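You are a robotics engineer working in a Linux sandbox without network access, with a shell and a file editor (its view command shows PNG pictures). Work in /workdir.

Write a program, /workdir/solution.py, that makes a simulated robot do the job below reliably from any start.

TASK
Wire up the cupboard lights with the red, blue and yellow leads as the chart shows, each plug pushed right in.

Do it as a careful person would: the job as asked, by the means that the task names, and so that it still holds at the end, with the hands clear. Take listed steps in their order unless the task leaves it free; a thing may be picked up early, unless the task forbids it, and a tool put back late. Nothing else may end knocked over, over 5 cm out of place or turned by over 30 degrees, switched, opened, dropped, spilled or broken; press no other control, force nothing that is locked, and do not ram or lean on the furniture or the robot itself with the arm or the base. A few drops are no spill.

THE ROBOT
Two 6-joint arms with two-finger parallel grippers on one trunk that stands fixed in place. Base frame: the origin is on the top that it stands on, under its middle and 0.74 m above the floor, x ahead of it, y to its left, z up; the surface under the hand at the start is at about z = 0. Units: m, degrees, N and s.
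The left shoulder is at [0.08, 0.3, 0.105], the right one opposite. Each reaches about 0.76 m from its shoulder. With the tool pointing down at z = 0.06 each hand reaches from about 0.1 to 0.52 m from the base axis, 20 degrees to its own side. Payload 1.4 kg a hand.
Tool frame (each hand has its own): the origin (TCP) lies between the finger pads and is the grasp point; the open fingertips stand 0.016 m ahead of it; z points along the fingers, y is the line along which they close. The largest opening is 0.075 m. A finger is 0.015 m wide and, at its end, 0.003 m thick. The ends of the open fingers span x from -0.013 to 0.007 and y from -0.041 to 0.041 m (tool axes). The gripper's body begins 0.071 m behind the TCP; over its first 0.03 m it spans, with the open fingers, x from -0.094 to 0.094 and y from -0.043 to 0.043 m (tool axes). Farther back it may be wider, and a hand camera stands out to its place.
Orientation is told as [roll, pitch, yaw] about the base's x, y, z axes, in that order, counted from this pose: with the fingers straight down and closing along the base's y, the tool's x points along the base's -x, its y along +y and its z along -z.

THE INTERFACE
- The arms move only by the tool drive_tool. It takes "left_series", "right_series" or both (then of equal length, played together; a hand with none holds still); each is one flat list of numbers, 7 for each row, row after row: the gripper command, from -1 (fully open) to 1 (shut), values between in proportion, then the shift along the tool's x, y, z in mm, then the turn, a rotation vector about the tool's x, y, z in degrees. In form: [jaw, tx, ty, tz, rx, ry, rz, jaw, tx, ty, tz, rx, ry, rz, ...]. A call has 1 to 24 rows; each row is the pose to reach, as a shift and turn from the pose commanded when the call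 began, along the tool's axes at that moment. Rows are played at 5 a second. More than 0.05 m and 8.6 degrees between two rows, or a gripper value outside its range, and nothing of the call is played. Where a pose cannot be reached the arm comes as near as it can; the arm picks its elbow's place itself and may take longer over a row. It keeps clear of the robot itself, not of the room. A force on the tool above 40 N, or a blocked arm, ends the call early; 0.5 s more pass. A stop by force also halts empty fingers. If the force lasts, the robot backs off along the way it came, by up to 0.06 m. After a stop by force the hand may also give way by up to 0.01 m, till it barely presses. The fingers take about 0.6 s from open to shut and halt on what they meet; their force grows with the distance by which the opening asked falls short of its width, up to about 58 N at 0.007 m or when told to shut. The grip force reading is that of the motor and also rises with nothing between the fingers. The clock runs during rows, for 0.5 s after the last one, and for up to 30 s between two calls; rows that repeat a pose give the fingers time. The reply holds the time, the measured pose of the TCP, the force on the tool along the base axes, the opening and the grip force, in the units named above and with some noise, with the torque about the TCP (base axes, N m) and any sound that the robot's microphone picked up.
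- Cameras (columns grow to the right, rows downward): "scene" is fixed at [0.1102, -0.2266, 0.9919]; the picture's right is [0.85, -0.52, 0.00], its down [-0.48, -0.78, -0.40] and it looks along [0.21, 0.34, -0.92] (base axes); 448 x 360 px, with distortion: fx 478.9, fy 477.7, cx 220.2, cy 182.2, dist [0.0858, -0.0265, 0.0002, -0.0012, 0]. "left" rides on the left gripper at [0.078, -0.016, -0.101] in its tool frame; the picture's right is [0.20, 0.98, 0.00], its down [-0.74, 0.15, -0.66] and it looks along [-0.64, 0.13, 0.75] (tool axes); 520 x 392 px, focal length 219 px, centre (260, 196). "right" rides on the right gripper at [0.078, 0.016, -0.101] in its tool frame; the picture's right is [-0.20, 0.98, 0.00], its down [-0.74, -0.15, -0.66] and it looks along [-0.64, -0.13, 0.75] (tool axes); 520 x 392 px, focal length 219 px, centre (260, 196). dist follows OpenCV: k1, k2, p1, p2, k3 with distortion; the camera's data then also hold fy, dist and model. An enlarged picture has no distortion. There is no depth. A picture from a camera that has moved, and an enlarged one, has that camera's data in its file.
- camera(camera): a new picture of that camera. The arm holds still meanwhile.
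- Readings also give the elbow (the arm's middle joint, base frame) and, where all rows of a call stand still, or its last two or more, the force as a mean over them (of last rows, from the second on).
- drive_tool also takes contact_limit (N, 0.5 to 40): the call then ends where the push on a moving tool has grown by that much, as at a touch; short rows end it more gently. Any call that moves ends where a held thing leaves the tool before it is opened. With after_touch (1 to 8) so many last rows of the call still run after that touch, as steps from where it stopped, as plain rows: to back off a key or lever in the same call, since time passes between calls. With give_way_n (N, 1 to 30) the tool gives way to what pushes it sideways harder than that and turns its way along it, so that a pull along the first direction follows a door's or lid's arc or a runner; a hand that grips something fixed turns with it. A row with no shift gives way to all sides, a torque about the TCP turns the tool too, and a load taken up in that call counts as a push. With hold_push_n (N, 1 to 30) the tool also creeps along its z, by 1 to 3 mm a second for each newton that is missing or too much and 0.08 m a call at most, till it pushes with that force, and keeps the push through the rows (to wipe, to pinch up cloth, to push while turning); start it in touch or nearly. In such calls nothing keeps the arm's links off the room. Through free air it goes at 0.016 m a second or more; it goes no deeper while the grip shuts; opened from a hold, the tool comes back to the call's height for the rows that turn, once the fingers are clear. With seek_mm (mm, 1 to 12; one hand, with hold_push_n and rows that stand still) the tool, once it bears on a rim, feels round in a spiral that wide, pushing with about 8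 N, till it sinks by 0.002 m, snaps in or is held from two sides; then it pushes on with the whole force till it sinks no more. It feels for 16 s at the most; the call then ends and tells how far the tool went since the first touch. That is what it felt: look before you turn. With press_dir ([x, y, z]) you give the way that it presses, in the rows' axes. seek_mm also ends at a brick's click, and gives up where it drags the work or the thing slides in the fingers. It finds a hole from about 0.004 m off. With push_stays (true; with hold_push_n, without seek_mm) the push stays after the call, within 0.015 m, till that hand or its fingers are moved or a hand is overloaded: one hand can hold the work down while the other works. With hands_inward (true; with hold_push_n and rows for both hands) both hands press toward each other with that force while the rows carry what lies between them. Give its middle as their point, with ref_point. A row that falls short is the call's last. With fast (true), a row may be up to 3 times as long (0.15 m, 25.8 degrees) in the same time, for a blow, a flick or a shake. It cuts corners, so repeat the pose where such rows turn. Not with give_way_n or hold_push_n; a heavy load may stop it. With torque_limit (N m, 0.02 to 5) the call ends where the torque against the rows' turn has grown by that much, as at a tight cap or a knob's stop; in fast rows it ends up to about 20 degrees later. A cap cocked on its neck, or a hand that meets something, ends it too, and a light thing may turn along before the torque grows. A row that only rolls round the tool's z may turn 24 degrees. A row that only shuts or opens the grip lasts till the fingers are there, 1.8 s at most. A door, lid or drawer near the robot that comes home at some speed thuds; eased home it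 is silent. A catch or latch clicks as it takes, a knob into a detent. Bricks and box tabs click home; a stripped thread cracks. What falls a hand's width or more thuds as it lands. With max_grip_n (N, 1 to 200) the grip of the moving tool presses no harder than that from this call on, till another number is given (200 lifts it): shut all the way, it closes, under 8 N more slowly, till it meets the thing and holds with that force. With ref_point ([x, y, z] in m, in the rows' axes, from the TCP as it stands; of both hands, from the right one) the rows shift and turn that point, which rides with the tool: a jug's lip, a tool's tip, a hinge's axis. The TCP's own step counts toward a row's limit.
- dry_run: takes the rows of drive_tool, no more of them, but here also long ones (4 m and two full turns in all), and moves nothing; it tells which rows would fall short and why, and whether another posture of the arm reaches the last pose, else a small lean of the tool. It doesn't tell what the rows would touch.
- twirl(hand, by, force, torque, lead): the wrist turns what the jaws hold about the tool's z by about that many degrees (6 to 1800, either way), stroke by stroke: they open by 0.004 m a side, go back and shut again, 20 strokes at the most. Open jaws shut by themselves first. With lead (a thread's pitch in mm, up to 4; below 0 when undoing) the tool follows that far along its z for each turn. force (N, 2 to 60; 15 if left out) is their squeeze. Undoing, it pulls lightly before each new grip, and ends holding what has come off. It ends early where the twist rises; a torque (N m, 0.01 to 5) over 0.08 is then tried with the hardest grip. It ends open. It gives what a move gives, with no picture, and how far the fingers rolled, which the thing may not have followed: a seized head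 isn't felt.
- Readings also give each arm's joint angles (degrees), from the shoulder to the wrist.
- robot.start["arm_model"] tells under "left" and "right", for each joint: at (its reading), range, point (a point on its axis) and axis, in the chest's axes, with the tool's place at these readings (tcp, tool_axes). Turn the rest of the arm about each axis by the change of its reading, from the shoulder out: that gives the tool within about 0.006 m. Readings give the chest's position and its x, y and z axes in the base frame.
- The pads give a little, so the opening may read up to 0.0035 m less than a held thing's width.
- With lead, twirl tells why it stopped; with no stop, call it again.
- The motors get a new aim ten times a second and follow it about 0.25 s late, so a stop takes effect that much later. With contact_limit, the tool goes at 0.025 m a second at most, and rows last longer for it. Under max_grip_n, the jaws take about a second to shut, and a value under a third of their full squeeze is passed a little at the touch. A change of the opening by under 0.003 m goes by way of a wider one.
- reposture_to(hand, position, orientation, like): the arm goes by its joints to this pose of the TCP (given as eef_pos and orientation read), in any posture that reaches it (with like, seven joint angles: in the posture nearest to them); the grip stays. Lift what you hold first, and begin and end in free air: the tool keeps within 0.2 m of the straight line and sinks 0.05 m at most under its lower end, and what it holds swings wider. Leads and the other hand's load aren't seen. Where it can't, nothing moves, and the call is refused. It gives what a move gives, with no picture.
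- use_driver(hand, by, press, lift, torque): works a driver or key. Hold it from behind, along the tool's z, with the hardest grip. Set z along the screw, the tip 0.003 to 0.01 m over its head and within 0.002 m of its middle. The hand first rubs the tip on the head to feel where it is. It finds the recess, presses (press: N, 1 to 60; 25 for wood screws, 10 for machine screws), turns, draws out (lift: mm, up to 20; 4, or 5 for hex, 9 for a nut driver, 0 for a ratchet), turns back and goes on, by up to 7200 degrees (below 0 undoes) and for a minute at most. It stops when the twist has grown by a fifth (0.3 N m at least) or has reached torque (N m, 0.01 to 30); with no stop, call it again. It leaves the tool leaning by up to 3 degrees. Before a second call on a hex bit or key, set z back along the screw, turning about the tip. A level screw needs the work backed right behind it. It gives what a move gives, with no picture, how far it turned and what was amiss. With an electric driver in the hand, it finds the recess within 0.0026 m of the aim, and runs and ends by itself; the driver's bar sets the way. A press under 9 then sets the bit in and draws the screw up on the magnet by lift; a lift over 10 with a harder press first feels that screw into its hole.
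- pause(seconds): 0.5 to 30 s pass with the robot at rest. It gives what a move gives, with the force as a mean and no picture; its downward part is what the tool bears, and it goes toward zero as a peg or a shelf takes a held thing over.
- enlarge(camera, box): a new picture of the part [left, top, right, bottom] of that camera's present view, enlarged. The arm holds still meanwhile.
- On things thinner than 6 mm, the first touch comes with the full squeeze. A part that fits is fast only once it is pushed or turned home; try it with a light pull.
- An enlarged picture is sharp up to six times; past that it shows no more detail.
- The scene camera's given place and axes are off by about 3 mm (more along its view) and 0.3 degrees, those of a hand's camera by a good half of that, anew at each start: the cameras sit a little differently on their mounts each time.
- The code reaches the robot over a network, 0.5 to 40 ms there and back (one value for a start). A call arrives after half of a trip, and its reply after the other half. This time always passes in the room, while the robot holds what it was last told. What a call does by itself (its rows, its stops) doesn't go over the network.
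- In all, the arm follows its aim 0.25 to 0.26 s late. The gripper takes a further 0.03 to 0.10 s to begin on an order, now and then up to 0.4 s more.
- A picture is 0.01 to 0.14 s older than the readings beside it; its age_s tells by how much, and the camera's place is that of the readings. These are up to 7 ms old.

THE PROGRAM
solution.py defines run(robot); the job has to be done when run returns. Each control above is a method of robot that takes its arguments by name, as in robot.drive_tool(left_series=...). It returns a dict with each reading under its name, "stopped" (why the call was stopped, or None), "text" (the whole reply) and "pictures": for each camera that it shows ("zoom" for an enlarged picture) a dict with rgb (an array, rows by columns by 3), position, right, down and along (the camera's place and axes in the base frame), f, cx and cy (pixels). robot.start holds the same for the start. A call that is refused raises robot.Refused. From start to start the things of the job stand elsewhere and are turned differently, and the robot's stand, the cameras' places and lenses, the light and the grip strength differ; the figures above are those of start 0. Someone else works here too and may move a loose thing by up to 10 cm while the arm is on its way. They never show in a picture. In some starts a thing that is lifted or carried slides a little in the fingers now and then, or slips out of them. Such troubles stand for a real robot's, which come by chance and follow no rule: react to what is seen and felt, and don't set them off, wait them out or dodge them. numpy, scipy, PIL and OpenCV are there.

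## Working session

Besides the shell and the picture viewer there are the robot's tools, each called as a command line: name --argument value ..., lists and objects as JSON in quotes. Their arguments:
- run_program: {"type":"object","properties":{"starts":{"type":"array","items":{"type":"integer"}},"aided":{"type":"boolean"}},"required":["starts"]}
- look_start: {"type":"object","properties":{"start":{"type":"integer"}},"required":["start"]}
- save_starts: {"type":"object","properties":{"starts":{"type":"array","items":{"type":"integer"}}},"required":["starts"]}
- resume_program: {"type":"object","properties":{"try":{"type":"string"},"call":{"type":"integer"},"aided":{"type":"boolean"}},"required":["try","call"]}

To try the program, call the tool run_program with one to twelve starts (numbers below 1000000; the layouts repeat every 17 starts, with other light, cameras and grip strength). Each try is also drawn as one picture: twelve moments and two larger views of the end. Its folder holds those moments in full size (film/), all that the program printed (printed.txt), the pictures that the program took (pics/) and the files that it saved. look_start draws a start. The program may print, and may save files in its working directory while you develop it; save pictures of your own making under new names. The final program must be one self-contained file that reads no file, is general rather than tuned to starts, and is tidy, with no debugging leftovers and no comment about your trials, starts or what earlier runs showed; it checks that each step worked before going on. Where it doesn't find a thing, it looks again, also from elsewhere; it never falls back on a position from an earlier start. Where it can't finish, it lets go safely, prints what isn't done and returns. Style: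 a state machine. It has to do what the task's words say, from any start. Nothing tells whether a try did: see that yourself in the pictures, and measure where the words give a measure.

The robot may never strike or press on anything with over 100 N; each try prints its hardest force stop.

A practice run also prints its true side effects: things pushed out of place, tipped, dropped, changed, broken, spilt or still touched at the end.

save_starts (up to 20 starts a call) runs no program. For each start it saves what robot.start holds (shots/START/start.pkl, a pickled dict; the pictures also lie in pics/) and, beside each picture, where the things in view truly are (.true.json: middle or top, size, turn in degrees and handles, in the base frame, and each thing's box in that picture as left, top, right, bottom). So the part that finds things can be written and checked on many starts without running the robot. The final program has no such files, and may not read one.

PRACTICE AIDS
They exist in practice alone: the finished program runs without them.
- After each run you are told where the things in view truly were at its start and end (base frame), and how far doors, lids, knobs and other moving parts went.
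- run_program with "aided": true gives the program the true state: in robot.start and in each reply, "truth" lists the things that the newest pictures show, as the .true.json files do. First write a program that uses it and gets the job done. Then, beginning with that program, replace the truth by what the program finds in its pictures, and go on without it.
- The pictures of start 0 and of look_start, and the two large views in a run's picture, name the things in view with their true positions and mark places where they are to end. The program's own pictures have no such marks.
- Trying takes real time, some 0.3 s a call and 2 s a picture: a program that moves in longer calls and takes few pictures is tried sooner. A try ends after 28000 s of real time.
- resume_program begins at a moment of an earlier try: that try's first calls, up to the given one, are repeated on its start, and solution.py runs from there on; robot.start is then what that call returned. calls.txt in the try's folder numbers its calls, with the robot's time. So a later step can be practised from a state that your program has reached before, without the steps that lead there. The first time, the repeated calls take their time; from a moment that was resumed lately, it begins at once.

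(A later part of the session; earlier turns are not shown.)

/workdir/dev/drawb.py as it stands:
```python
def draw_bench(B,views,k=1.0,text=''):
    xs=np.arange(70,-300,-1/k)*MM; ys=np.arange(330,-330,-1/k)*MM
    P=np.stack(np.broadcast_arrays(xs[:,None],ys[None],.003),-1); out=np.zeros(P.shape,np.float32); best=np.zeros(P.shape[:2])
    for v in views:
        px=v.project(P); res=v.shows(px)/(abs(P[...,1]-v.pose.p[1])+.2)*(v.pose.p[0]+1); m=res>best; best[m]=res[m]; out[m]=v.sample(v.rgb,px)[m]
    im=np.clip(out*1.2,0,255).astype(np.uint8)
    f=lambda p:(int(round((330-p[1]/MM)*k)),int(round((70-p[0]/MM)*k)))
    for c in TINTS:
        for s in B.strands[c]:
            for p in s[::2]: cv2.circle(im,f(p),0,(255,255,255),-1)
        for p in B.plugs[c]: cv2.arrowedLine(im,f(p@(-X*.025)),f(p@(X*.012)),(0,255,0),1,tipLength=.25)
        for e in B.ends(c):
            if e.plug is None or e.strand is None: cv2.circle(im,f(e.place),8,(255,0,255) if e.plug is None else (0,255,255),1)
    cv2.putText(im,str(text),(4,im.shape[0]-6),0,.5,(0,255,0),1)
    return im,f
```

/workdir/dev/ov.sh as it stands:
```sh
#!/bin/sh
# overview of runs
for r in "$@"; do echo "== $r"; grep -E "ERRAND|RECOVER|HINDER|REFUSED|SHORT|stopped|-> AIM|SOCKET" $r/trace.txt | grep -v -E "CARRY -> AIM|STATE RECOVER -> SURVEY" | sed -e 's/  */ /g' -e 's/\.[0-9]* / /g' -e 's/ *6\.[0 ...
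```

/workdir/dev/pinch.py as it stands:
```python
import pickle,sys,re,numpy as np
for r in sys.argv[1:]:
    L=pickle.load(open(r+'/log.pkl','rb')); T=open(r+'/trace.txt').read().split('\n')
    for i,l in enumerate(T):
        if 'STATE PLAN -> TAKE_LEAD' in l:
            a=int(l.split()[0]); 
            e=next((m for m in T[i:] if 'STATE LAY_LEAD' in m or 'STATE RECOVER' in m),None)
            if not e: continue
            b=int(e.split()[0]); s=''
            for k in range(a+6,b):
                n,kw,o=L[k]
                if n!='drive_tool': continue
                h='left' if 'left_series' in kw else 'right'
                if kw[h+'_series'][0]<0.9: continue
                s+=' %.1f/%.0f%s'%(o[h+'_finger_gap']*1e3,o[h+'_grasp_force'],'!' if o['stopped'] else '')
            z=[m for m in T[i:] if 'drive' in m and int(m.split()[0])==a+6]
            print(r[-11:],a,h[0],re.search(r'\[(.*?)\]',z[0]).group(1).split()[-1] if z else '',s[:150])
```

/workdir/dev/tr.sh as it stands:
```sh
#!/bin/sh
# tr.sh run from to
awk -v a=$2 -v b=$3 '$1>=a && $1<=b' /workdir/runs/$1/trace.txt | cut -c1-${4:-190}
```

run_program --starts '[70,53,55,69,72,74,76,77,78,79,80,81]'

```text
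start 70: the program ran to its end; ended at 391 s after 417 calls; force stops 0; side effects: none; picture: runs/018_start70/film.png
truly, at the start (base frame, m): red link lead middle [0.232, 0.146, 0.003]; red plug middle [0.311, 0.245, 0.007], turned -149.0 degrees; blue link lead middle [0.225, -0.092, 0.003]; blue plug middle [0.282, -0.043, 0.007], turned -143.0 degrees; blue plug middle [0.281, -0.145, 0.007], turned 137.0 degrees; yellow link lead middle [0.217, 0.05, 0.002]; yellow plug middle [0.334, 0.288, 0.007], turned -153.0 degrees; yellow plug middle [0.285, -0.203, 0.007], turned 146.0 degrees; steel face plate middle [0.472, -0.297, 0.04], turned -92.0 degrees; orange cross screwdriver middle [0.341, 0.395, 0.093], turned 0.0 degrees; grid frame middle [0.297, -0.297, 0.04], turned -88.0 degrees; brown fuse carrier middle [0.457, -0.421, 0.016], turned -90.0 degrees; red fuse carrier middle [0.457, -0.465, 0.016], turned -90.0 degrees; brown fuse carrier middle [0.513, -0.465, 0.016], turned -90.0 degrees; white fuse module middle [0.302, -0.528, 0.018], turned -85.0 degrees; wiring chart middle [0.63, 0.12, 0.133], turned -94.0 degrees
truly, at the end (base frame, m): red link lead middle [0.292, 0.066, 0.025]; red plug middle [0.361, 0.151, 0.032], turned -143.0 degrees; red plug middle [0.362, -0.017, 0.031], turned 126.0 degrees; blue link lead middle [0.302, -0.107, 0.028]; blue plug middle [0.362, -0.081, 0.031], turned 125.0 degrees; blue plug middle [0.362, -0.135, 0.032], turned 136.0 degrees; yellow link lead middle [0.255, 0.062, 0.011]; yellow plug middle [0.362, 0.298, 0.032], turned -118.0 degrees; yellow plug middle [0.361, -0.171, 0.032], turned 156.0 degrees; orange cross screwdriver middle [0.341, 0.395, 0.093], turned 0.0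 degrees; grid frame middle [0.297, -0.297, 0.04], turned -88.0 degrees; hinge screw middle [0.28, 0.395, 0.018], turned 0.0 degrees; steel face plate middle [0.472, -0.297, 0.04], turned -92.0 degrees; brown fuse carrier middle [0.457, -0.421, 0.016], turned -90.0 degrees; red fuse carrier middle [0.513, -0.421, 0.016], turned -90.0 degrees; red fuse carrier middle [0.457, -0.465, 0.016], turned -90.0 degrees
All six plugs are pushed right in.

start 53: the program ran to its end; ended at 391 s after 410 calls; force stops 0; side effects: none; picture: runs/018_start53/film.png
truly, at the start (base frame, m): red link lead middle [0.232, 0.146, 0.003]; red plug middle [0.311, 0.245, 0.007], turned -149.0 degrees; red plug middle [0.271, 0.024, 0.007], turned 133.0 degrees; blue link lead middle [0.225, -0.092, 0.003]; blue plug middle [0.282, -0.043, 0.007], turned -143.0 degrees; blue plug middle [0.281, -0.145, 0.007], turned 137.0 degrees; yellow link lead middle [0.217, 0.05, 0.002]; yellow plug middle [0.334, 0.288, 0.007], turned -153.0 degrees; yellow plug middle [0.285, -0.203, 0.007], turned 146.0 degrees; steel face plate middle [0.472, -0.297, 0.04], turned -92.0 degrees; orange cross screwdriver middle [0.341, 0.395, 0.093], turned 0.0 degrees; grid frame middle [0.297, -0.297, 0.04], turned -88.0 degrees; brown fuse carrier middle [0.457, -0.421, 0.016], turned -90.0 degrees; red fuse carrier middle [0.457, -0.465, 0.016], turned -90.0 degrees; brown fuse carrier middle [0.513, -0.465, 0.016], turned -90.0 degrees; wiring chart middle [0.63, 0.12, 0.133], turned -94.0 degrees
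truly, at the end (base frame, m): red link lead middle [0.292, 0.066, 0.025]; red plug middle [0.362, 0.151, 0.032], turned -138.0 degrees; red plug middle [0.361, -0.017, 0.032], turned 142.0 degrees; blue link lead middle [0.302, -0.108, 0.028]; blue plug middle [0.362, -0.081, 0.032], turned 132.0 degrees; blue plug middle [0.362, -0.135, 0.032], turned 165.0 degrees; yellow link lead middle [0.255, 0.062, 0.011]; yellow plug middle [0.362, 0.298, 0.032], turned -143.0 degrees; yellow plug middle [0.362, -0.171, 0.031], turned 145.0 degrees; orange cross screwdriver middle [0.341, 0.395, 0.093], turned 0.0 degrees; hinge screw middle [0.28, 0.395, 0.018], turned 0.0 degrees; grid frame middle [0.297, -0.297, 0.04], turned -88.0 degrees; steel face plate middle [0.472, -0.297, 0.04], turned -92.0 degrees; brown fuse carrier middle [0.457, -0.421, 0.016], turned -90.0 degrees; red fuse carrier middle [0.513, -0.421, 0.016], turned -90.0 degrees; red fuse carrier middle [0.457, -0.465, 0.016], turned -90.0 degrees
All six plugs are pushed right in.

start 55: the program ran to its end; ended at 554 s after 575 calls; force stops 0; side effects: none; picture: runs/018_start55/film.png
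truly, at the start (base frame, m): red link lead middle [0.26, 0.144, 0.003]; red plug middle [0.344, 0.238, 0.007], turned -173.0 degrees; red plug middle [0.291, 0.02, 0.007], turned 140.0 degrees; blue link lead middle [0.257, -0.044, 0.005]; blue plug middle [0.331, -0.039, 0.007], turned 157.0 degrees; blue plug middle [0.271, -0.119, 0.007], turned 88.0 degrees; yellow link lead middle [0.298, 0.111, 0.002]; yellow plug middle [0.436, 0.337, 0.007], turned -148.0 degrees; yellow plug middle [0.347, -0.148, 0.007], turned -122.0 degrees; steel face plate middle [0.472, -0.297, 0.04], turned -92.0 degrees; orange cross screwdriver middle [0.341, 0.395, 0.093], turned 0.0 degrees; grid frame middle [0.297, -0.297, 0.04], turned -88.0 degrees; brown fuse carrier middle [0.457, -0.421, 0.016], turned -90.0 degrees; red fuse carrier middle [0.457, -0.465, 0.016], turned -90.0 degrees; brown fuse carrier middle [0.513, -0.465, 0.016], turned -90.0 degrees; wiring chart middle [0.605, 0.13, 0.133], turned -89.0 degrees
truly, at the end (base frame, m): red link lead middle [0.295, 0.075, 0.027]; red plug middle [0.361, 0.151, 0.032], turned -166.0 degrees; red plug middle [0.362, -0.017, 0.032], turned 177.0 degrees; blue link lead middle [0.302, -0.107, 0.028]; blue plug middle [0.362, -0.081, 0.031], turned 118.0 degrees; blue plug middle [0.362, -0.135, 0.032], turned 162.0 degrees; yellow link lead middle [0.267, 0.076, 0.009]; yellow plug middle [0.362, 0.298, 0.031], turned -88.0 degrees; yellow plug middle [0.362, -0.17, 0.031], turned 132.0 degrees; orange cross screwdriver middle [0.341, 0.395, 0.093], turned 0.0 degrees; hinge screw middle [0.28, 0.395, 0.018], turned 0.0 degrees; grid frame middle [0.297, -0.297, 0.04], turned -88.0 degrees; steel face plate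 middle [0.472, -0.297, 0.04], turned -92.0 degrees; brown fuse carrier middle [0.457, -0.421, 0.016], turned -90.0 degrees; red fuse carrier middle [0.513, -0.421, 0.016], turned -90.0 degrees; red fuse carrier middle [0.457, -0.465, 0.016], turned -90.0 degrees
All six plugs are pushed right in.

start 69: the program ran to its end; ended at 516 s after 638 calls; force stops 0; side effects: none; picture: runs/018_start69/film.png
truly, at the start (base frame, m): red link lead middle [0.24, 0.025, 0.006]; red plug middle [0.299, 0.137, 0.007], turned -64.0 degrees; red plug middle [0.301, -0.087, 0.007], turned 155.0 degrees; blue link lead middle [0.248, -0.089, 0.005]; blue plug middle [0.301, -0.037, 0.007], turned -173.0 degrees; blue plug middle [0.308, -0.14, 0.007], turned 173.0 degrees; yellow link lead middle [0.25, 0.011, 0.002]; yellow plug middle [0.284, 0.274, 0.007], turned -114.0 degrees; yellow plug middle [0.396, -0.206, 0.007], turned 143.0 degrees; steel face plate middle [0.472, -0.297, 0.04], turned -92.0 degrees; orange cross screwdriver middle [0.341, 0.395, 0.093], turned 0.0 degrees; grid frame middle [0.297, -0.297, 0.04], turned -88.0 degrees; brown fuse carrier middle [0.457, -0.421, 0.016], turned -90.0 degrees; red fuse carrier middle [0.457, -0.465, 0.016], turned -90.0 degrees; brown fuse carrier middle [0.513, -0.465, 0.016], turned -90.0 degrees; white fuse module middle [0.302, -0.528, 0.018], turned -85.0 degrees
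truly, at the end (base frame, m): red link lead middle [0.292, 0.066, 0.025]; red plug middle [0.362, 0.151, 0.031], turned -115.0 degrees; red plug middle [0.361, -0.017, 0.032], turned 139.0 degrees; blue link lead middle [0.302, -0.107, 0.028]; blue plug middle [0.361, -0.081, 0.032], turned 164.0 degrees; blue plug middle [0.362, -0.135, 0.031], turned 143.0 degrees; yellow link lead middle [0.256, 0.06, 0.011]; yellow plug middle [0.362, 0.298, 0.032], turned -140.0 degrees; yellow plug middle [0.362, -0.171, 0.031], turned 122.0 degrees; orange cross screwdriver middle [0.341, 0.395, 0.093], turned 0.0 degrees; grid frame middle [0.297, -0.297, 0.04], turned -88.0 degrees; hinge screw middle [0.28, 0.395, 0.018], turned 0.0 degrees; steel face plate middle [0.472, -0.297, 0.04], turned -92.0 degrees; brown fuse carrier middle [0.457, -0.421, 0.016], turned -90.0 degrees; red fuse carrier middle [0.513, -0.421, 0.016], turned -90.0 degrees; red fuse carrier middle [0.457, -0.465, 0.016], turned -90.0 degrees
All six plugs are pushed right in.

start 72: the program ran to its end; ended at 585 s after 623 calls; force stops 0; side effects: none; picture: runs/018_start72/film.png
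truly, at the start (base frame, m): red link lead middle [0.26, 0.144, 0.003]; red plug middle [0.344, 0.238, 0.007], turned -173.0 degrees; red plug middle [0.291, 0.02, 0.007], turned 140.0 degrees; blue link lead middle [0.257, -0.044, 0.005]; blue plug middle [0.331, -0.039, 0.007], turned 157.0 degrees; blue plug middle [0.271, -0.119, 0.007], turned 88.0 degrees; yellow link lead middle [0.298, 0.111, 0.002]; yellow plug middle [0.436, 0.337, 0.007], turned -148.0 degrees; yellow plug middle [0.347, -0.148, 0.007], turned -122.0 degrees; steel face plate middle [0.472, -0.297, 0.04], turned -92.0 degrees; orange cross screwdriver middle [0.341, 0.395, 0.093], turned 0.0 degrees; grid frame middle [0.297, -0.297, 0.04], turned -88.0 degrees; brown fuse carrier middle [0.457, -0.421, 0.016], turned -90.0 degrees; red fuse carrier middle [0.457, -0.465, 0.016], turned -90.0 degrees; brown fuse carrier middle [0.513, -0.465, 0.016], turned -90.0 degrees; wiring chart middle [0.605, 0.13, 0.133], turned -89.0 degrees
truly, at the end (base frame, m): red link lead middle [0.298, 0.075, 0.027]; red plug middle [0.362, 0.151, 0.032], turned -123.0 degrees; red plug middle [0.361, -0.017, 0.032], turned 172.0 degrees; blue link lead middle [0.302, -0.107, 0.028]; blue plug middle [0.362, -0.081, 0.031], turned 123.0 degrees; blue plug middle [0.361, -0.135, 0.032], turned 159.0 degrees; yellow link lead middle [0.265, 0.072, 0.01]; yellow plug middle [0.362, 0.298, 0.031], turned -113.0 degrees; yellow plug middle [0.362, -0.171, 0.031], turned 148.0 degrees; orange cross screwdriver middle [0.341, 0.395, 0.093], turned 0.0 degrees; grid frame middle [0.297, -0.297, 0.04], turned -88.0 degrees; hinge screw middle [0.28, 0.395, 0.018], turned 0.0 degrees; steel face plate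 middle [0.472, -0.297, 0.04], turned -92.0 degrees; brown fuse carrier middle [0.457, -0.421, 0.016], turned -90.0 degrees; red fuse carrier middle [0.513, -0.421, 0.016], turned -90.0 degrees; red fuse carrier middle [0.457, -0.465, 0.016], turned -90.0 degrees
All six plugs are pushed right in.

start 74: the program ran to its end; ended at 369 s after 391 calls; force stops 0; side effects: none; picture: runs/018_start74/film.png
truly, at the start (base frame, m): red link lead middle [0.262, 0.148, 0.003]; red plug middle [0.343, 0.244, 0.007], turned -151.0 degrees; red plug middle [0.298, 0.024, 0.007], turned 135.0 degrees; blue link lead middle [0.237, -0.083, 0.003]; blue plug middle [0.3, -0.043, 0.007], turned -152.0 degrees; blue plug middle [0.284, -0.144, 0.007], turned 129.0 degrees; yellow link lead middle [0.177, 0.013, 0.002]; yellow plug middle [0.249, 0.267, 0.007], turned -142.0 degrees; steel face plate middle [0.472, -0.297, 0.04], turned -92.0 degrees; orange cross screwdriver middle [0.341, 0.395, 0.093], turned 0.0 degrees; grid frame middle [0.297, -0.297, 0.04], turned -88.0 degrees; brown fuse carrier middle [0.457, -0.421, 0.016], turned -90.0 degrees; red fuse carrier middle [0.513, -0.421, 0.016], turned -90.0 degrees; red fuse carrier middle [0.457, -0.465, 0.016], turned -90.0 degrees; brown fuse carrier middle [0.513, -0.465, 0.016], turned -90.0 degrees; wiring chart middle [0.615, 0.19, 0.133], turned -96.0 degrees
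truly, at the end (base frame, m): red link lead middle [0.292, 0.066, 0.024]; red plug middle [0.362, 0.151, 0.032], turned -138.0 degrees; red plug middle [0.362, -0.017, 0.031], turned 131.0 degrees; blue link lead middle [0.302, -0.107, 0.027]; blue plug middle [0.362, -0.081, 0.031], turned 92.0 degrees; blue plug middle [0.362, -0.135, 0.032], turned 115.0 degrees; yellow link lead middle [0.255, 0.061, 0.011]; yellow plug middle [0.362, 0.298, 0.032], turned -132.0 degrees; yellow plug middle [0.362, -0.171, 0.031], turned 96.0 degrees; orange cross screwdriver middle [0.341, 0.395, 0.093], turned 0.0 degrees; grid frame middle [0.297, -0.297, 0.04], turned -88.0 degrees; hinge screw middle [0.28, 0.395, 0.018], turned 0.0 degrees; steel face plate middle [0.472, -0.297, 0.04], turned -92.0 degrees; brown fuse carrier middle [0.457, -0.421, 0.016], turned -90.0 degrees; wiring chart middle [0.615, 0.19, 0.133], turned -96.0 degrees; red fuse carrier middle [0.513, -0.421, 0.016], turned -90.0 degrees
All six plugs are pushed right in.

start 76: the program ran to its end; ended at 434 s after 440 calls; force stops 0; side effects: none; picture: runs/018_start76/film.png
truly, at the start (base frame, m): red link lead middle [0.255, 0.166, 0.003]; red plug middle [0.343, 0.255, 0.007], turned -153.0 degrees; red plug middle [0.28, 0.04, 0.007], turned 128.0 degrees; blue link lead middle [0.264, -0.082, 0.003]; blue plug middle [0.323, -0.035, 0.007], turned -145.0 degrees; blue plug middle [0.318, -0.138, 0.007], turned 134.0 degrees; yellow link lead middle [0.253, 0.154, 0.003]; yellow plug middle [0.4, 0.394, 0.007], turned -175.0 degrees; yellow plug middle [0.287, -0.086, 0.007], turned 164.0 degrees; steel face plate middle [0.472, -0.297, 0.04], turned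 -92.0 degrees; orange cross screwdriver middle [0.341, 0.395, 0.093], turned 0.0 degrees; grid frame middle [0.297, -0.297, 0.04], turned -88.0 degrees; brown fuse carrier middle [0.457, -0.421, 0.016], turned -90.0 degrees; red fuse carrier middle [0.457, -0.465, 0.016], turned -90.0 degrees; brown fuse carrier middle [0.513, -0.465, 0.016], turned -90.0 degrees; wiring chart middle [0.639, 0.119, 0.133], turned -85.0 degrees
truly, at the end (base frame, m): red link lead middle [0.292, 0.066, 0.024]; red plug middle [0.362, 0.151, 0.032], turned -120.0 degrees; red plug middle [0.362, -0.017, 0.031], turned 106.0 degrees; blue link lead middle [0.302, -0.108, 0.028]; blue plug middle [0.362, -0.081, 0.031], turned 115.0 degrees; blue plug middle [0.361, -0.135, 0.032], turned 142.0 degrees; yellow link lead middle [0.261, 0.044, 0.011]; yellow plug middle [0.362, 0.298, 0.031], turned -119.0 degrees; yellow plug middle [0.362, -0.171, 0.031], turned 117.0 degrees; orange cross screwdriver middle [0.341, 0.395, 0.093], turned 0.0 degrees; grid frame middle [0.297, -0.297, 0.04], turned -88.0 degrees; hinge screw middle [0.28, 0.395, 0.018], turned 0.0 degrees; steel face plate middle [0.472, -0.297, 0.04], turned -92.0 degrees; brown fuse carrier middle [0.457, -0.421, 0.016], turned -90.0 degrees; red fuse carrier middle [0.513, -0.421, 0.016], turned -90.0 degrees; red fuse carrier middle [0.457, -0.465, 0.016], turned -90.0 degrees
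All six plugs are pushed right in.

start 77: the program ran to its end; ended at 425 s after 648 calls; force stops 0; side effects: none; picture: runs/018_start77/film.png
truly, at the start (base frame, m): red link lead middle [0.239, -0.017, 0.004]; red plug middle [0.233, 0.108, 0.007], turned -42.0 degrees; red plug middle [0.35, -0.084, 0.007], turned -176.0 degrees; blue link lead middle [0.253, -0.083, 0.005]; blue plug middle [0.3, -0.024, 0.007], turned -165.0 degrees; blue plug middle [0.317, -0.126, 0.007], turned 93.0 degrees; yellow link lead middle [0.288, -0.003, 0.002]; yellow plug middle [0.348, 0.255, 0.007], turned -129.0 degrees; yellow plug middle [0.413, -0.234, 0.007], turned 150.0 degrees; steel face plate middle [0.472, -0.297, 0.04], turned -92.0 degrees; orange cross screwdriver middle [0.341, 0.395, 0.093], turned 0.0 degrees; grid frame middle [0.297, -0.297, 0.04], turned -88.0 degrees; brown fuse carrier middle [0.457, -0.421, 0.016], turned -90.0 degrees; red fuse carrier middle [0.513, -0.421, 0.016], turned -90.0 degrees; red fuse carrier middle [0.457, -0.465, 0.016], turned -90.0 degrees; brown fuse carrier middle [0.513, -0.465, 0.016], turned -90.0 degrees
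truly, at the end (base frame, m): red link lead middle [0.292, 0.066, 0.025]; red plug middle [0.362, 0.151, 0.032], turned -126.0 degrees; red plug middle [0.361, -0.017, 0.032], turned 154.0 degrees; blue link lead middle [0.302, -0.107, 0.028]; blue plug middle [0.362, -0.081, 0.031], turned 119.0 degrees; blue plug middle [0.362, -0.135, 0.032], turned 140.0 degrees; yellow link lead middle [0.256, 0.06, 0.01]; yellow plug middle [0.362, 0.298, 0.031], turned -114.0 degrees; yellow plug middle [0.362, -0.171, 0.031], turned 103.0 degrees; orange cross screwdriver middle [0.341, 0.395, 0.093], turned 0.0 degrees; grid frame middle [0.297, -0.297, 0.04], turned -88.0 degrees; hinge screw middle [0.28, 0.395, 0.018], turned 0.0 degrees; steel face plate middle [0.472, -0.297, 0.04], turned -92.0 degrees; brown fuse carrier middle [0.457, -0.421, 0.016], turned -90.0 degrees; red fuse carrier middle [0.513, -0.421, 0.016], turned -90.0 degrees; red fuse carrier middle [0.457, -0.465, 0.016], turned -90.0 degrees
All six plugs are pushed right in.

start 78: the program ran to its end; ended at 420 s after 516 calls; force stops 0; side effects: none; picture: runs/018_start78/film.png
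truly, at the start (base frame, m): red link lead middle [0.156, 0.136, 0.003]; red plug middle [0.236, 0.233, 0.007], turned -9.0 degrees; red plug middle [0.193, 0.013, 0.007], turned 133.0 degrees; blue link lead middle [0.226, -0.013, 0.003]; blue plug middle [0.283, 0.036, 0.007], turned -14.0 degrees; blue plug middle [0.282, -0.067, 0.007], turned 65.0 degrees; yellow link lead middle [0.219, 0.042, 0.004]; yellow plug middle [0.274, 0.289, 0.007], turned -9.0 degrees; steel face plate middle [0.422, -0.297, 0.04], turned -92.0 degrees; orange cross screwdriver middle [0.291, 0.395, 0.093], turned 0.0 degrees; brown fuse carrier middle [0.407, -0.421, 0.016], turned -90.0 degrees; grid frame middle [0.247, -0.297, 0.04], turned -88.0 degrees; red fuse carrier middle [0.463, -0.421, 0.016], turned -90.0 degrees; red fuse carrier middle [0.407, -0.465, 0.016], turned -90.0 degrees; wiring chart middle [0.567, 0.167, 0.133], turned -87.0 degrees; brown fuse carrier middle [0.463, -0.465, 0.016], turned -90.0 degrees
truly, at the end (base frame, m): red link lead middle [0.244, 0.067, 0.016]; red plug middle [0.312, 0.151, 0.031], turned -97.0 degrees; red plug middle [0.312, -0.017, 0.031], turned 131.0 degrees; blue link lead middle [0.252, -0.108, 0.028]; blue plug middle [0.312, -0.081, 0.032], turned 128.0 degrees; blue plug middle [0.312, -0.135, 0.032], turned 152.0 degrees; yellow link lead middle [0.223, 0.06, 0.012]; yellow plug middle [0.312, 0.298, 0.031], turned -123.0 degrees; yellow plug middle [0.311, -0.171, 0.032], turned 138.0 degrees; orange cross screwdriver middle [0.291, 0.395, 0.093], turned 0.0 degrees; grid frame middle [0.247, -0.297, 0.04], turned -88.0 degrees; hinge screw middle [0.23, 0.395, 0.018], turned 0.0 degrees; steel face plate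 middle [0.422, -0.297, 0.04], turned -92.0 degrees; brown fuse carrier middle [0.407, -0.421, 0.016], turned -90.0 degrees; red fuse carrier middle [0.463, -0.421, 0.016], turned -90.0 degrees; red fuse carrier middle [0.407, -0.465, 0.016], turned -90.0 degrees
All six plugs are pushed right in.

start 79: the program ran to its end; ended at 358 s after 366 calls; force stops 0; side effects: none; picture: runs/018_start79/film.png
truly, at the start (base frame, m): red link lead middle [0.225, 0.156, 0.003]; red plug middle [0.281, 0.269, 0.007], turned 62.0 degrees; red plug middle [0.289, 0.044, 0.007], turned -16.0 degrees; blue link lead middle [0.248, -0.088, 0.003]; blue plug middle [0.306, -0.04, 0.007], turned -24.0 degrees; blue plug middle [0.302, -0.143, 0.007], turned -7.0 degrees; yellow link lead middle [0.273, 0.048, 0.007]; yellow plug middle [0.35, 0.288, 0.007], turned 129.0 degrees; yellow plug middle [0.369, -0.205, 0.007], turned -34.0 degrees; steel face plate middle [0.472, -0.297, 0.04], turned -92.0 degrees; orange cross screwdriver middle [0.341, 0.395, 0.093], turned 0.0 degrees; grid frame middle [0.297, -0.297, 0.04], turned -88.0 degrees; brown fuse carrier middle [0.457, -0.421, 0.016], turned -90.0 degrees; red fuse carrier middle [0.457, -0.465, 0.016], turned -90.0 degrees; brown fuse carrier middle [0.513, -0.465, 0.016], turned -90.0 degrees; white fuse module middle [0.302, -0.528, 0.018], turned -85.0 degrees
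truly, at the end (base frame, m): red link lead middle [0.292, 0.066, 0.025]; red plug middle [0.362, 0.151, 0.032], turned -133.0 degrees; red plug middle [0.362, -0.017, 0.031], turned 137.0 degrees; blue link lead middle [0.302, -0.107, 0.028]; blue plug middle [0.361, -0.081, 0.032], turned 151.0 degrees; blue plug middle [0.362, -0.135, 0.031], turned 114.0 degrees; yellow link lead middle [0.258, 0.071, 0.012]; yellow plug middle [0.362, 0.298, 0.031], turned -127.0 degrees; yellow plug middle [0.362, -0.171, 0.031], turned 116.0 degrees; orange cross screwdriver middle [0.341, 0.395, 0.093], turned 0.0 degrees; grid frame middle [0.297, -0.297, 0.04], turned -88.0 degrees; hinge screw middle [0.28, 0.395, 0.018], turned 0.0 degrees; steel face plate middle [0.472, -0.297, 0.04], turned -92.0 degrees; brown fuse carrier middle [0.457, -0.421, 0.016], turned -90.0 degrees; red fuse carrier middle [0.513, -0.421, 0.016], turned -90.0 degrees; red fuse carrier middle [0.457, -0.465, 0.016], turned -90.0 degrees
All six plugs are pushed right in.

start 80: the program ran to its end; ended at 421 s after 429 calls; force stops 0; side effects: none; picture: runs/018_start80/film.png
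truly, at the start (base frame, m): red link lead middle [0.247, 0.137, 0.003]; red plug middle [0.278, 0.259, 0.007], turned -125.0 degrees; red plug middle [0.333, 0.041, 0.007], turned 161.0 degrees; blue link lead middle [0.213, -0.075, 0.003]; blue plug middle [0.257, -0.014, 0.007], turned -134.0 degrees; blue plug middle [0.279, -0.115, 0.007], turned 153.0 degrees; yellow link lead middle [0.195, 0.092, 0.002]; yellow plug middle [0.3, 0.335, 0.007], turned -150.0 degrees; yellow plug middle [0.276, -0.158, 0.007], turned 149.0 degrees; steel face plate middle [0.472, -0.297, 0.04], turned -92.0 degrees; orange cross screwdriver middle [0.341, 0.395, 0.093], turned 0.0 degrees; grid frame middle [0.297, -0.297, 0.04], turned -88.0 degrees; brown fuse carrier middle [0.457, -0.421, 0.016], turned -90.0 degrees; hinge screw middle [0.28, 0.395, 0.018], turned 0.0 degrees; red fuse carrier middle [0.457, -0.465, 0.016], turned -90.0 degrees; brown fuse carrier middle [0.513, -0.465, 0.016], turned -90.0 degrees
truly, at the end (base frame, m): red link lead middle [0.292, 0.066, 0.025]; red plug middle [0.361, 0.151, 0.032], turned -140.0 degrees; red plug middle [0.362, -0.017, 0.031], turned 114.0 degrees; blue link lead middle [0.302, -0.107, 0.028]; blue plug middle [0.362, -0.081, 0.032], turned 135.0 degrees; blue plug middle [0.362, -0.135, 0.032], turned 143.0 degrees; yellow link lead middle [0.257, 0.065, 0.01]; yellow plug middle [0.361, 0.298, 0.032], turned -157.0 degrees; yellow plug middle [0.362, -0.171, 0.031], turned 73.0 degrees; orange cross screwdriver middle [0.341, 0.395, 0.093], turned 0.0 degrees; grid frame middle [0.297, -0.297, 0.04], turned -88.0 degrees; hinge screw middle [0.28, 0.395, 0.018], turned 0.0 degrees; steel face plate middle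 [0.472, -0.297, 0.04], turned -92.0 degrees; brown fuse carrier middle [0.457, -0.421, 0.016], turned -90.0 degrees; red fuse carrier middle [0.513, -0.421, 0.016], turned -90.0 degrees; red fuse carrier middle [0.457, -0.465, 0.016], turned -90.0 degrees
All six plugs are pushed right in.

start 81: the program ran to its end; ended at 418 s after 436 calls; force stops 0; side effects: none; picture: runs/018_start81/film.png
truly, at the start (base frame, m): red link lead middle [0.197, 0.128, 0.003]; red plug middle [0.264, 0.235, 0.007], turned -163.0 degrees; red plug middle [0.25, 0.012, 0.007], turned 95.0 degrees; blue link lead middle [0.275, 0.0, 0.007]; blue plug middle [0.323, -0.049, 0.007], turned 142.0 degrees; yellow link lead middle [0.242, 0.097, 0.002]; yellow plug middle [0.346, 0.341, 0.007], turned -140.0 degrees; yellow plug middle [0.324, -0.152, 0.007], turned 139.0 degrees; steel face plate middle [0.472, -0.297, 0.04], turned -92.0 degrees; orange cross screwdriver middle [0.341, 0.395, 0.093], turned 0.0 degrees; grid frame middle [0.297, -0.297, 0.04], turned -88.0 degrees; brown fuse carrier middle [0.457, -0.421, 0.016], turned -90.0 degrees; red fuse carrier middle [0.457, -0.465, 0.016], turned -90.0 degrees; brown fuse carrier middle [0.513, -0.465, 0.016], turned -90.0 degrees; wiring chart middle [0.606, 0.151, 0.133], turned -89.0 degrees; white fuse module middle [0.302, -0.528, 0.018], turned -85.0 degrees
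truly, at the end (base frame, m): red link lead middle [0.292, 0.066, 0.025]; red plug middle [0.362, 0.151, 0.032], turned -122.0 degrees; red plug middle [0.362, -0.017, 0.032], turned 142.0 degrees; blue link lead middle [0.306, -0.119, 0.032]; blue plug middle [0.362, -0.081, 0.031], turned 166.0 degrees; blue plug middle [0.362, -0.135, 0.032], turned 154.0 degrees; yellow link lead middle [0.262, 0.07, 0.01]; yellow plug middle [0.362, 0.298, 0.031], turned -107.0 degrees; yellow plug middle [0.362, -0.171, 0.031], turned 151.0 degrees; orange cross screwdriver middle [0.341, 0.395, 0.093], turned 0.0 degrees; grid frame middle [0.297, -0.297, 0.04], turned -88.0 degrees; hinge screw middle [0.28, 0.395, 0.018], turned 0.0 degrees; steel face plate middle [0.472, -0.297, 0.04], turned -92.0 degrees; brown fuse carrier middle [0.457, -0.421, 0.016], turned -90.0 degrees; red fuse carrier middle [0.513, -0.421, 0.016], turned -90.0 degrees; red fuse carrier middle [0.457, -0.465, 0.016], turned -90.0 degrees
All six plugs are pushed right in.
```

```bash
cd /workdir && python3 dev/pinch.py runs/018_*; for r in runs/018_*; do dev/ov.sh $r | grep -v "ERRAND\|left the tool" ; done | paste -sd' ' | sed 's/== /\n/g'; for r in runs/018_start{55,72,69,81,78}; do dev/ov.sh $r | grep -v "left the tool"; done
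```

```text
018_start53 27 r 1.9  1.1/56 1.1/57 1.0/56 1.0/57 1.0/57
018_start55 27 r 0.  1.4/55 1.2/55 1.2/55 1.2/55 1.2/55
018_start55 192 l 1.3  1.2/55 1.2/54 0.9/55 1.2/55 0.9/55
018_start55 446 l 0.8  1.6/54 1.6/56 1.6/55 1.6/55 1.6/55
018_start69 200 r 0.1  1.7/58 1.7/58 1.7/58 1.5/58 1.5/58
018_start69 398 r -0.  4.8/58 4.8/58 4.6/58 4.6/58 4.6/57
018_start69 423 r -0.4  1.5/58 1.5/58 1.5/58 1.5/58 1.5/58
018_start70 31 r -0.8  1.2/57 1.2/57 1.2/57 1.1/57 1.1/57
018_start72 27 r 2.3  1.4/55 1.4/54 1.4/55 1.4/55 1.4/54
018_start72 204 l 1.4  1.4/55 1.4/55 1.4/55 1.4/55 1.4/55
018_start72 472 l 1.1  1.1/55 1.1/55 1.1/56 0.7/55 0.7/55
018_start74 228 r -1.  1.7/51 1.7/51 1.7/51 1.7/51 1.7/51
018_start76 349 l -1.2  1.1/55 1.1/54 1.1/54 1.1/54 1.1/54
018_start77 237 r 4.6  1.1/55 1.1/55 1.1/55 1.1/55 1.1/55
018_start77 294 r 6.2  1.0/55 1.0/56 1.0/55 0.9/55 0.9/55
018_start78 108 r 3.  0.9/56 0.9/57 0.9/57 0.9/57 0.9/57
018_start79 21 r 1.8  1.4/58 1.4/60 1.4/59 1.4/59 1.4/59
018_start80 314 l -0.7  0.8/60 0.8/60 0.8/60 0.8/60 0.8/60
018_start80 338 l -1.1  0.8/60 0.8/60 0.8/60 0.8/59 0.8/59
018_start81 321 l -1.5  2.2/50 2.2/50 1.9/50 1.9/50 1.9/50
018_start81 345 l -2.4  1.9/50 1.9/50 1.6/50 1.6/50 1.6/50

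runs/018_start53 
runs/018_start55 499 drive l [-20 232 30.2] [ -1 -13 0.5] gap 12 snap stopped in row 6 (left hand): the arm was blocked 526 STATE INSPECT -> TAKE_IN_SOCKET 532 STATE TAKE_IN_SOCKET -> PUSH 
runs/018_start69 249 STATE AIM -> AIM 561 STATE AIM -> AIM 576 STATE AIM -> AIM 
runs/018_start70 
runs/018_start72 139 STATE AIM -> AIM 367 STATE AIM -> AIM 574 STATE INSPECT -> TAKE_IN_SOCKET 580 STATE TAKE_IN_SOCKET -> PUSH 
runs/018_start74 
runs/018_start76 
runs/018_start77 
runs/018_start78 
runs/018_start79 
runs/018_start80 
runs/018_start81
== runs/018_start55
26 ERRAND blue light B IN right plug [ -94 -192] h-45 open 18 pitch 0 pinch [-131 -153 0 ] h-53 tail 54 spot [ -33 -178] h-23
55 ERRAND yellow light B LINK right plug [ -14 -215] h-15 open 32 spot [-144 -234] h0
85 ERRAND blue light B IN right plug [ -35 -179] h-19 open 32 spot [ -48 -198] h0
113 ERRAND red switch IN right plug [-73 -52] h-37 open 32 
190 ERRAND red driver OUT left plug [-38 143] h36 open 18 pitch 0 pinch [-95 89 0 ] h64 tail 79 spot [-96 114] h0
218 ERRAND red driver OUT left plug [-135 109] h44 open 32 
274 ERRAND blue switch OUT right plug [ -36 -113] h-3 open 32 
330 ERRAND blue light B IN right plug [ -17 -230] h-4 open 32 
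384 ERRAND yellow light B LINK right plug [-144 -238] h-20 open 32 
445 ERRAND yellow light A IN left plug [ 22 283] h39 open 18 pitch 0 pinch [-49 207 0 ] h80 tail 104 spot [-56 234] h0
464 ERRAND yellow light A IN left plug [-45 252] h-7 open 21 
499 drive l [-20 232 30.2] [ -1 -13 0.5] gap 12 snap stopped in row 6 (left hand): the arm was blocked
526 STATE INSPECT -> TAKE_IN_SOCKET
532 STATE TAKE_IN_SOCKET -> PUSH
== runs/018_start72
26 ERRAND blue light B IN right plug [ -94 -192] h-45 open 18 pitch 0 pinch [-132 -153 0 ] h-51 tail 54 spot [ -33 -178] h-23
55 ERRAND yellow light B LINK right plug [ -14 -215] h-15 open 28 spot [-144 -228] h0
85 ERRAND blue light B IN right plug [ -37 -179] h-22 open 32 spot [ -48 -198] h0
113 ERRAND red switch IN right plug [-73 -52] h-37 open 32 
139 STATE AIM -> AIM
203 ERRAND red driver OUT left plug [-39 140] h36 open 18 pitch 0 pinch [-94 92 0 ] h43 tail 73 spot [-104 102] h0
230 ERRAND red driver OUT left plug [-89 71] h-0 open 32 
284 ERRAND blue switch OUT right plug [ -36 -112] h-1 open 32 
341 ERRAND blue light B IN right plug [ -16 -232] h-6 open 32 
367 STATE AIM -> AIM
412 ERRAND yellow light B LINK right plug [-146 -240] h-23 open 32 
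471 ERRAND yellow light A IN left plug [ 21 284] h41 open 18 pitch 0 pinch [-46 209 0 ] h80 tail 101 spot [-48 234] h0
492 ERRAND yellow light A IN left plug [-34 253] h-5 open 24 pitch 8 spot [-48 234] h0
512 ERRAND yellow light A IN left plug [-50 233] h-4 open 32 
574 STATE INSPECT -> TAKE_IN_SOCKET
580 STATE TAKE_IN_SOCKET -> PUSH
== runs/018_start69
15 ERRAND red switch IN right plug [ -62 -156] h-25 open 32 spot [-48 -66] h0
45 ERRAND blue switch OUT right plug [-60 -99] h7 open 32 spot [ -48 -144] h0
199 ERRAND yellow light B LINK right plug [ 30 -276] h-1 open 18 pitch 0 pinch [-107 -212 0 ] h-79 tail 152 spot [-156 -117] h46
222 ERRAND red switch IN right plug [-52 -71] h6 open 32 
249 STATE AIM -> AIM
290 ERRAND red driver OUT left plug [-63 77] h4 open 32 
343 ERRAND blue switch OUT right plug [-217 -145] h-30 open 32 
397 ERRAND blue light B IN right plug [-195 -228] h-124 open 18 pitch 0 pinch [-173 -196 0 ] h60 tail 40 spot [ -73 -214] h-23
422 ERRAND blue light B IN right plug [ -55 -267] h-41 open 18 pitch 0 pinch [ -95 -231 0 ] h-49 tail 54 spot [ -48 -210] h0
441 ERRAND blue light B IN right plug [ -40 -224] h-8 open 32 
487 ERRAND yellow light B LINK right plug [-146 -223] h18 open 32 
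535 ERRAND yellow light A IN left plug [-79 212] h19 open 32 
561 STATE AIM -> AIM
576 STATE AIM -> AIM
== runs/018_start81
7 ERRAND yellow light B LINK right plug [ -45 -218] h-18 open 32 spot [-144 -228] h0
29 ERRAND blue light B IN right plug [ -39 -116] h-14 open 32 spot [ -48 -198] h0
51 ERRAND blue switch OUT right plug [-79 -95] h16 open 32 spot [ -56 -132] h0
71 ERRAND red switch IN right plug [-113 -59] h-29 open 32 
117 ERRAND red driver OUT left plug [-108 151] h62 open 28 
165 ERRAND blue switch OUT right plug [ -57 -131] h-0 open 32 
217 ERRAND blue light B IN right plug [ -15 -228] h-2 open 32 
265 ERRAND yellow light B LINK right plug [-144 -236] h-17 open 32 
320 ERRAND yellow light A IN left plug [-17 277] h13 open 18 pitch 0 pinch [-113 224 0 ] h58 tail 110 spot [-32 234] h0
344 ERRAND yellow light A IN left plug [-43 256] h12 open 18 pitch 0 pinch [-93 246 0 ] h5 tail 52 spot [-48 234] h0
363 ERRAND yellow light A IN left plug [-48 229] h-10 open 32 
== runs/018_start78
106 ERRAND yellow light B LINK right plug [ -18 -268] h-1 open 18 pitch 0 pinch [-108 -239 0 ] h-56 tail 94 spot [-145 -175] h23
132 ERRAND blue light B IN right plug [ -30 -133] h-9 open 32 spot [ -48 -198] h0
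159 ERRAND blue switch OUT right plug [-70 -84] h22 open 32 spot [ -48 -138] h0
186 ERRAND red switch IN right plug [-139 -61] h-42 open 32 pitch 8 spot [-56 -78] h0
207 ERRAND red switch IN right plug [-55 -79] h-9 open 32 
253 ERRAND red driver OUT left plug [-86 150] h51 open 32 
299 ERRAND blue switch OUT right plug [ -51 -140] h-2 open 32 
345 ERRAND blue light B IN right plug [ -20 -235] h-8 open 32 
395 ERRAND yellow light B LINK right plug [-144 -210] h13 open 32 
443 ERRAND yellow light A IN left plug [-36 225] h13 open 32 
```

View /workdir/runs/018_start81/film.png

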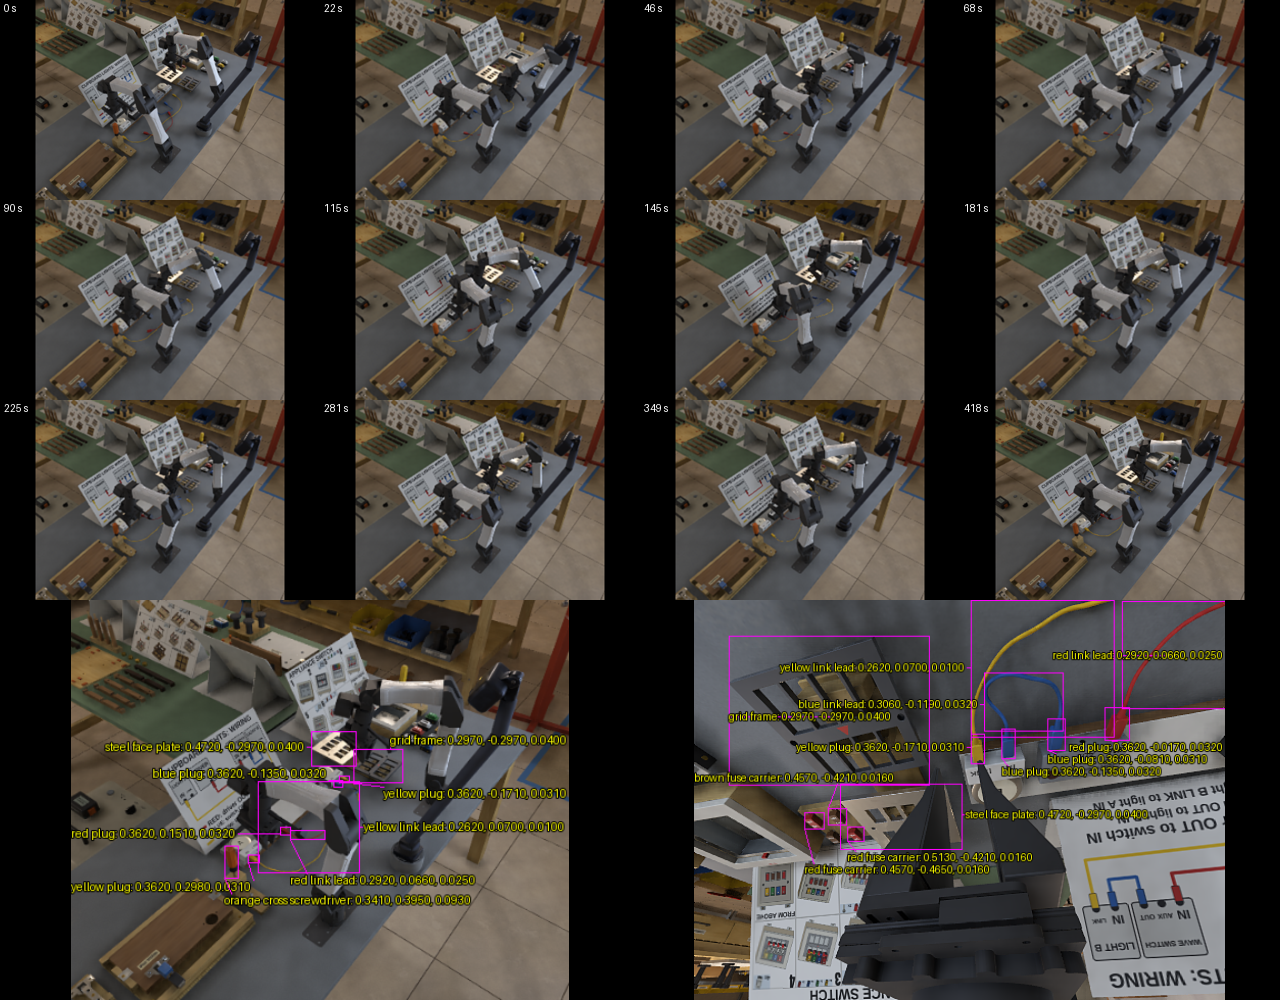

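```bash
cd /workdir && grep "plugs" runs/018_start69/trace.txt | sed 's/  */ /g; s/ 6\.[0-9]*\]/]/g' | cut -c1-230; python3 dev/sv.py 018_start69 3 150 430; dev/tr.sh 018_start55 505 545 150 | grep -v "drive\|view"; dev/tr.sh 018_start72 555 595 150 | grep -v "drive\|view"
```

```text
15 plugs {'red': ['[-63.5 78.1] h22', '[ -62. -156.6] h-25'], 'blue': ['[-60.4 -99.7] h6', '[ -54.2 -205.5] h-7'], 'yellow': ['[-78.2 214.6] h22']}
45 plugs {'red': ['[-64.3 75.] h-4', '[-49.8 -68.8] h4'], 'blue': ['[-60.2 -99.9] h7', '[ -54.2 -206.3] h-8'], 'yellow': ['[-78.3 214.6] h23', '[-118.5 205.5] h-176']}
199 plugs {'red': ['[-49.8 -68.6] h1', '[-64.6 74.8] h-3'], 'blue': ['[ -50.9 -148.] h-2', '[ -50.6 -212.] h13'], 'yellow': ['[-78.3 214.6] h22']}
222 plugs {'red': ['[-64.4 75.] h-5', '[-52.5 -71.1] h6'], 'blue': ['[-217.6 -145.1] h-30', '[-238.5 -203.8] h-9'], 'yellow': ['[-144.2 -225.5] h7', '[-79.5 213.1] h24']}
290 plugs {'red': ['[-63.6 77.5] h4'], 'blue': ['[-217.8 -145.] h-30', '[-238.6 -203.8] h-10'], 'yellow': ['[-79.6 213.] h24', '[-144.4 -225.5] h7']}
343 plugs {'red': [], 'blue': ['[-217.7 -145.2] h-30', '[-238.5 -203.9] h-9'], 'yellow': ['[-79.4 213.1] h23', '[-144.5 -225.5] h7']}
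397 plugs {'red': [], 'blue': ['[-195.5 -228.6] h-124'], 'yellow': ['[-79.2 212.8] h21', '[-146.5 -223.9] h17']}
422 plugs {'red': [], 'blue': ['[ -55.8 -267.4] h-41'], 'yellow': ['[-79.3 212.8] h22', '[-146.6 -223.5] h18']}
441 plugs {'red': [], 'blue': ['[ -40.8 -224.4] h-8'], 'yellow': ['[-79.4 212.9] h22', '[-146.8 -223.6] h18']}
487 plugs {'red': [], 'blue': [], 'yellow': ['[-79.3 212.7] h22', '[-146.6 -223.7] h18']}
535 plugs {'red': [], 'blue': [], 'yellow': ['[-79.4 212.1] h19']}
505     locate [ -0.1 233.9  31.4] h-0 share 1.00 step [-0.1 -0.1  0.4] [-2.9 -1.4 -0.4]
507 STATE LET_GO -> SURVEY
507 STATE SURVEY -> INSPECT
514     locate [  -0.2 -234.9   31.4] h-1 share 0.97 step [-0.2  0.1  0.4] [ 0.6 -1.9 -1.5]
517     locate [   0.1 -199.    31.4] h0 share 0.98 step [ 0.1 -0.   0.4] [ 1.3 -1.   0.4]
520     locate [  -0.  -144.8   31.3] h0 share 0.92 step [-0.   0.2  0.3] [ 2.4 -1.6  0.2]
523     locate [ -1.1 -80.7  31.3] h-3 share 0.99 step [-1.1  0.3  0.3] [ 1.2 -2.2 -2.6]
526     locate [ -1.1 -80.7  31.4] h-3 share 0.99 step [-1.1  0.3  0.4] [ 0.8 -2.1 -2.8]
526 STATE INSPECT -> TAKE_IN_SOCKET
532     locate [ -0.8 -80.7  31.3] h-4 share 0.73 step [0.3 0.3 0. ] [-0.9  0.2 -1. ]
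532 STATE TAKE_IN_SOCKET -> PUSH
542 STATE PUSH -> LET_GO
555 STATE LET_GO -> SURVEY
555 STATE SURVEY -> INSPECT
562     locate [  -0.1 -235.    31.4] h-0 share 0.81 step [-0.1 -0.   0.4] [ 0.7 -1.8 -0.3]
565     locate [   0.1 -199.    31.3] h0 share 0.87 step [ 0.1 -0.   0.3] [ 1.3 -0.8  0.2]
568     locate [  -0.  -144.9   31.3] h0 share 0.86 step [-0.   0.1  0.3] [ 3.  -1.4  0.1]
571     locate [ -1.1 -80.6  31.4] h-3 share 0.98 step [-1.1  0.4  0.4] [ 4.3 -2.6 -2.7]
574     locate [ -1.1 -80.6  31.4] h-3 share 1.00 step [-1.1  0.4  0.4] [ 4.1 -2.6 -2.8]
574 STATE INSPECT -> TAKE_IN_SOCKET
580     locate [ -1.2 -80.5  31.5] h-2 share 0.75 step [-0.2  0.1  0.1] [-3.1 -0.2  0.5]
580 STATE TAKE_IN_SOCKET -> PUSH
590 STATE PUSH -> LET_GO
595     locate [  0.2 -80.9  31.4] h1 share 0.99 step [0.2 0.1 0.4] [ 2.4 -1.1  1. ]
```

View /workdir/v/a.png

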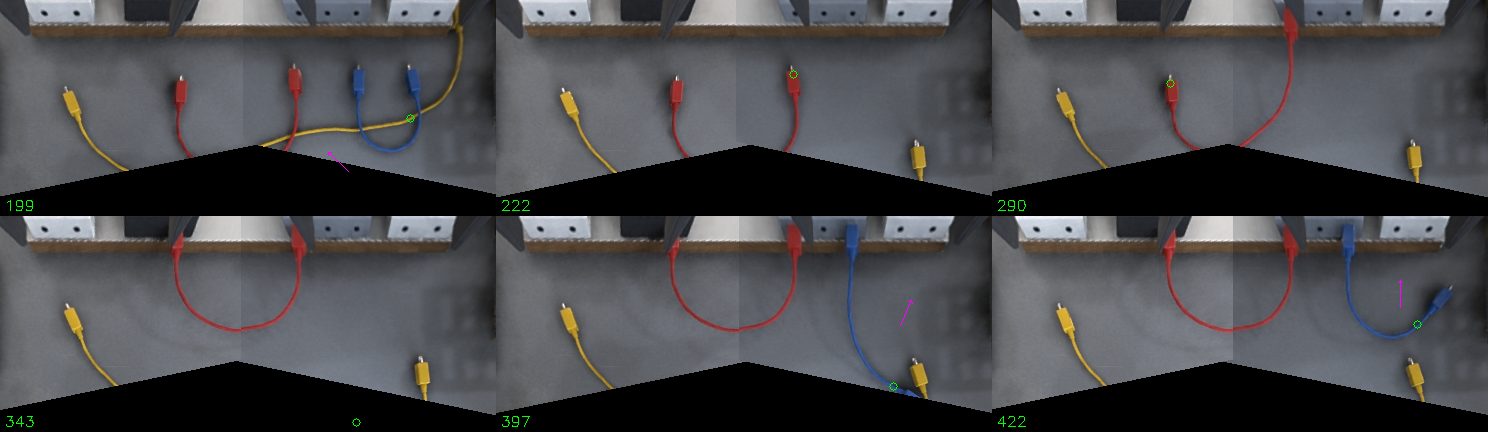

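```bash
cd /workdir && python3 dev/sv.py 018_start72 3 0 600; cat dev/sv.py | head -40
```

```text
# sv.py run cols [from to]: the first right/left survey view before each errand, cropped to the bench
exec(open('/workdir/dev/lib.py').read()); exec(open('/workdir/dev/drawb.py').read())
R=Run(sys.argv[1]); cols=int(sys.argv[2]); lo,hi=(int(sys.argv[3]),int(sys.argv[4])) if len(sys.argv)>3 else (0,9999); ims=[]; last=0
k=float(sys.argv[5]) if len(sys.argv)>5 else .8
for n in R.notes:
    if 'errand' not in n: continue
    cs=[c for c in R.N if last<c<=n['call'] and R.N[c]['pose'][0][2]>.2 and R.log[c][0]=='camera']; last=n['call']
    if not(lo<=n['call']<=hi) or not cs: continue
    cs=[c for c in cs if c>=cs[-1]-12][:2]
    xs=np.arange(40,-230,-1/k)*MM; ys=np.arange(300,-320,-1/k)*MM
    P=np.stack(np.broadcast_arrays(xs[:,None],ys[None],.005),-1); out=np.zeros(P.shape,np.float32); best=np.zeros(P.shape[:2])
    for c in cs:
        v=R.view(c); px=v.project(P); res=v.shows(px)/(abs(P[...,1]-v.pose.p[1])+.2); m=res>best; best[m]=res[m]; out[m]=v.sample(v.rgb,px)[m]
    im=np.clip(out*1.3,0,255).astype(np.uint8); f=lambda p:(int(round((300-p[1]/MM)*k)),int(round((40-p[0]/MM)*k)))
    e=n['errand']
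    if e:
        cv2.circle(im,f(e['src']),4,(0,255,0),1)
        if e['spot']: sp=Pose(*e['spot']); cv2.arrowedLine(im,f(sp@(-X*.025)),f(sp@TIP),(255,0,255),1)
    cv2.putText(im,str(n['call']),(4,im.shape[0]-6),0,.5,(0,255,0),1); ims.append(im)
tile(ims,cols)
```

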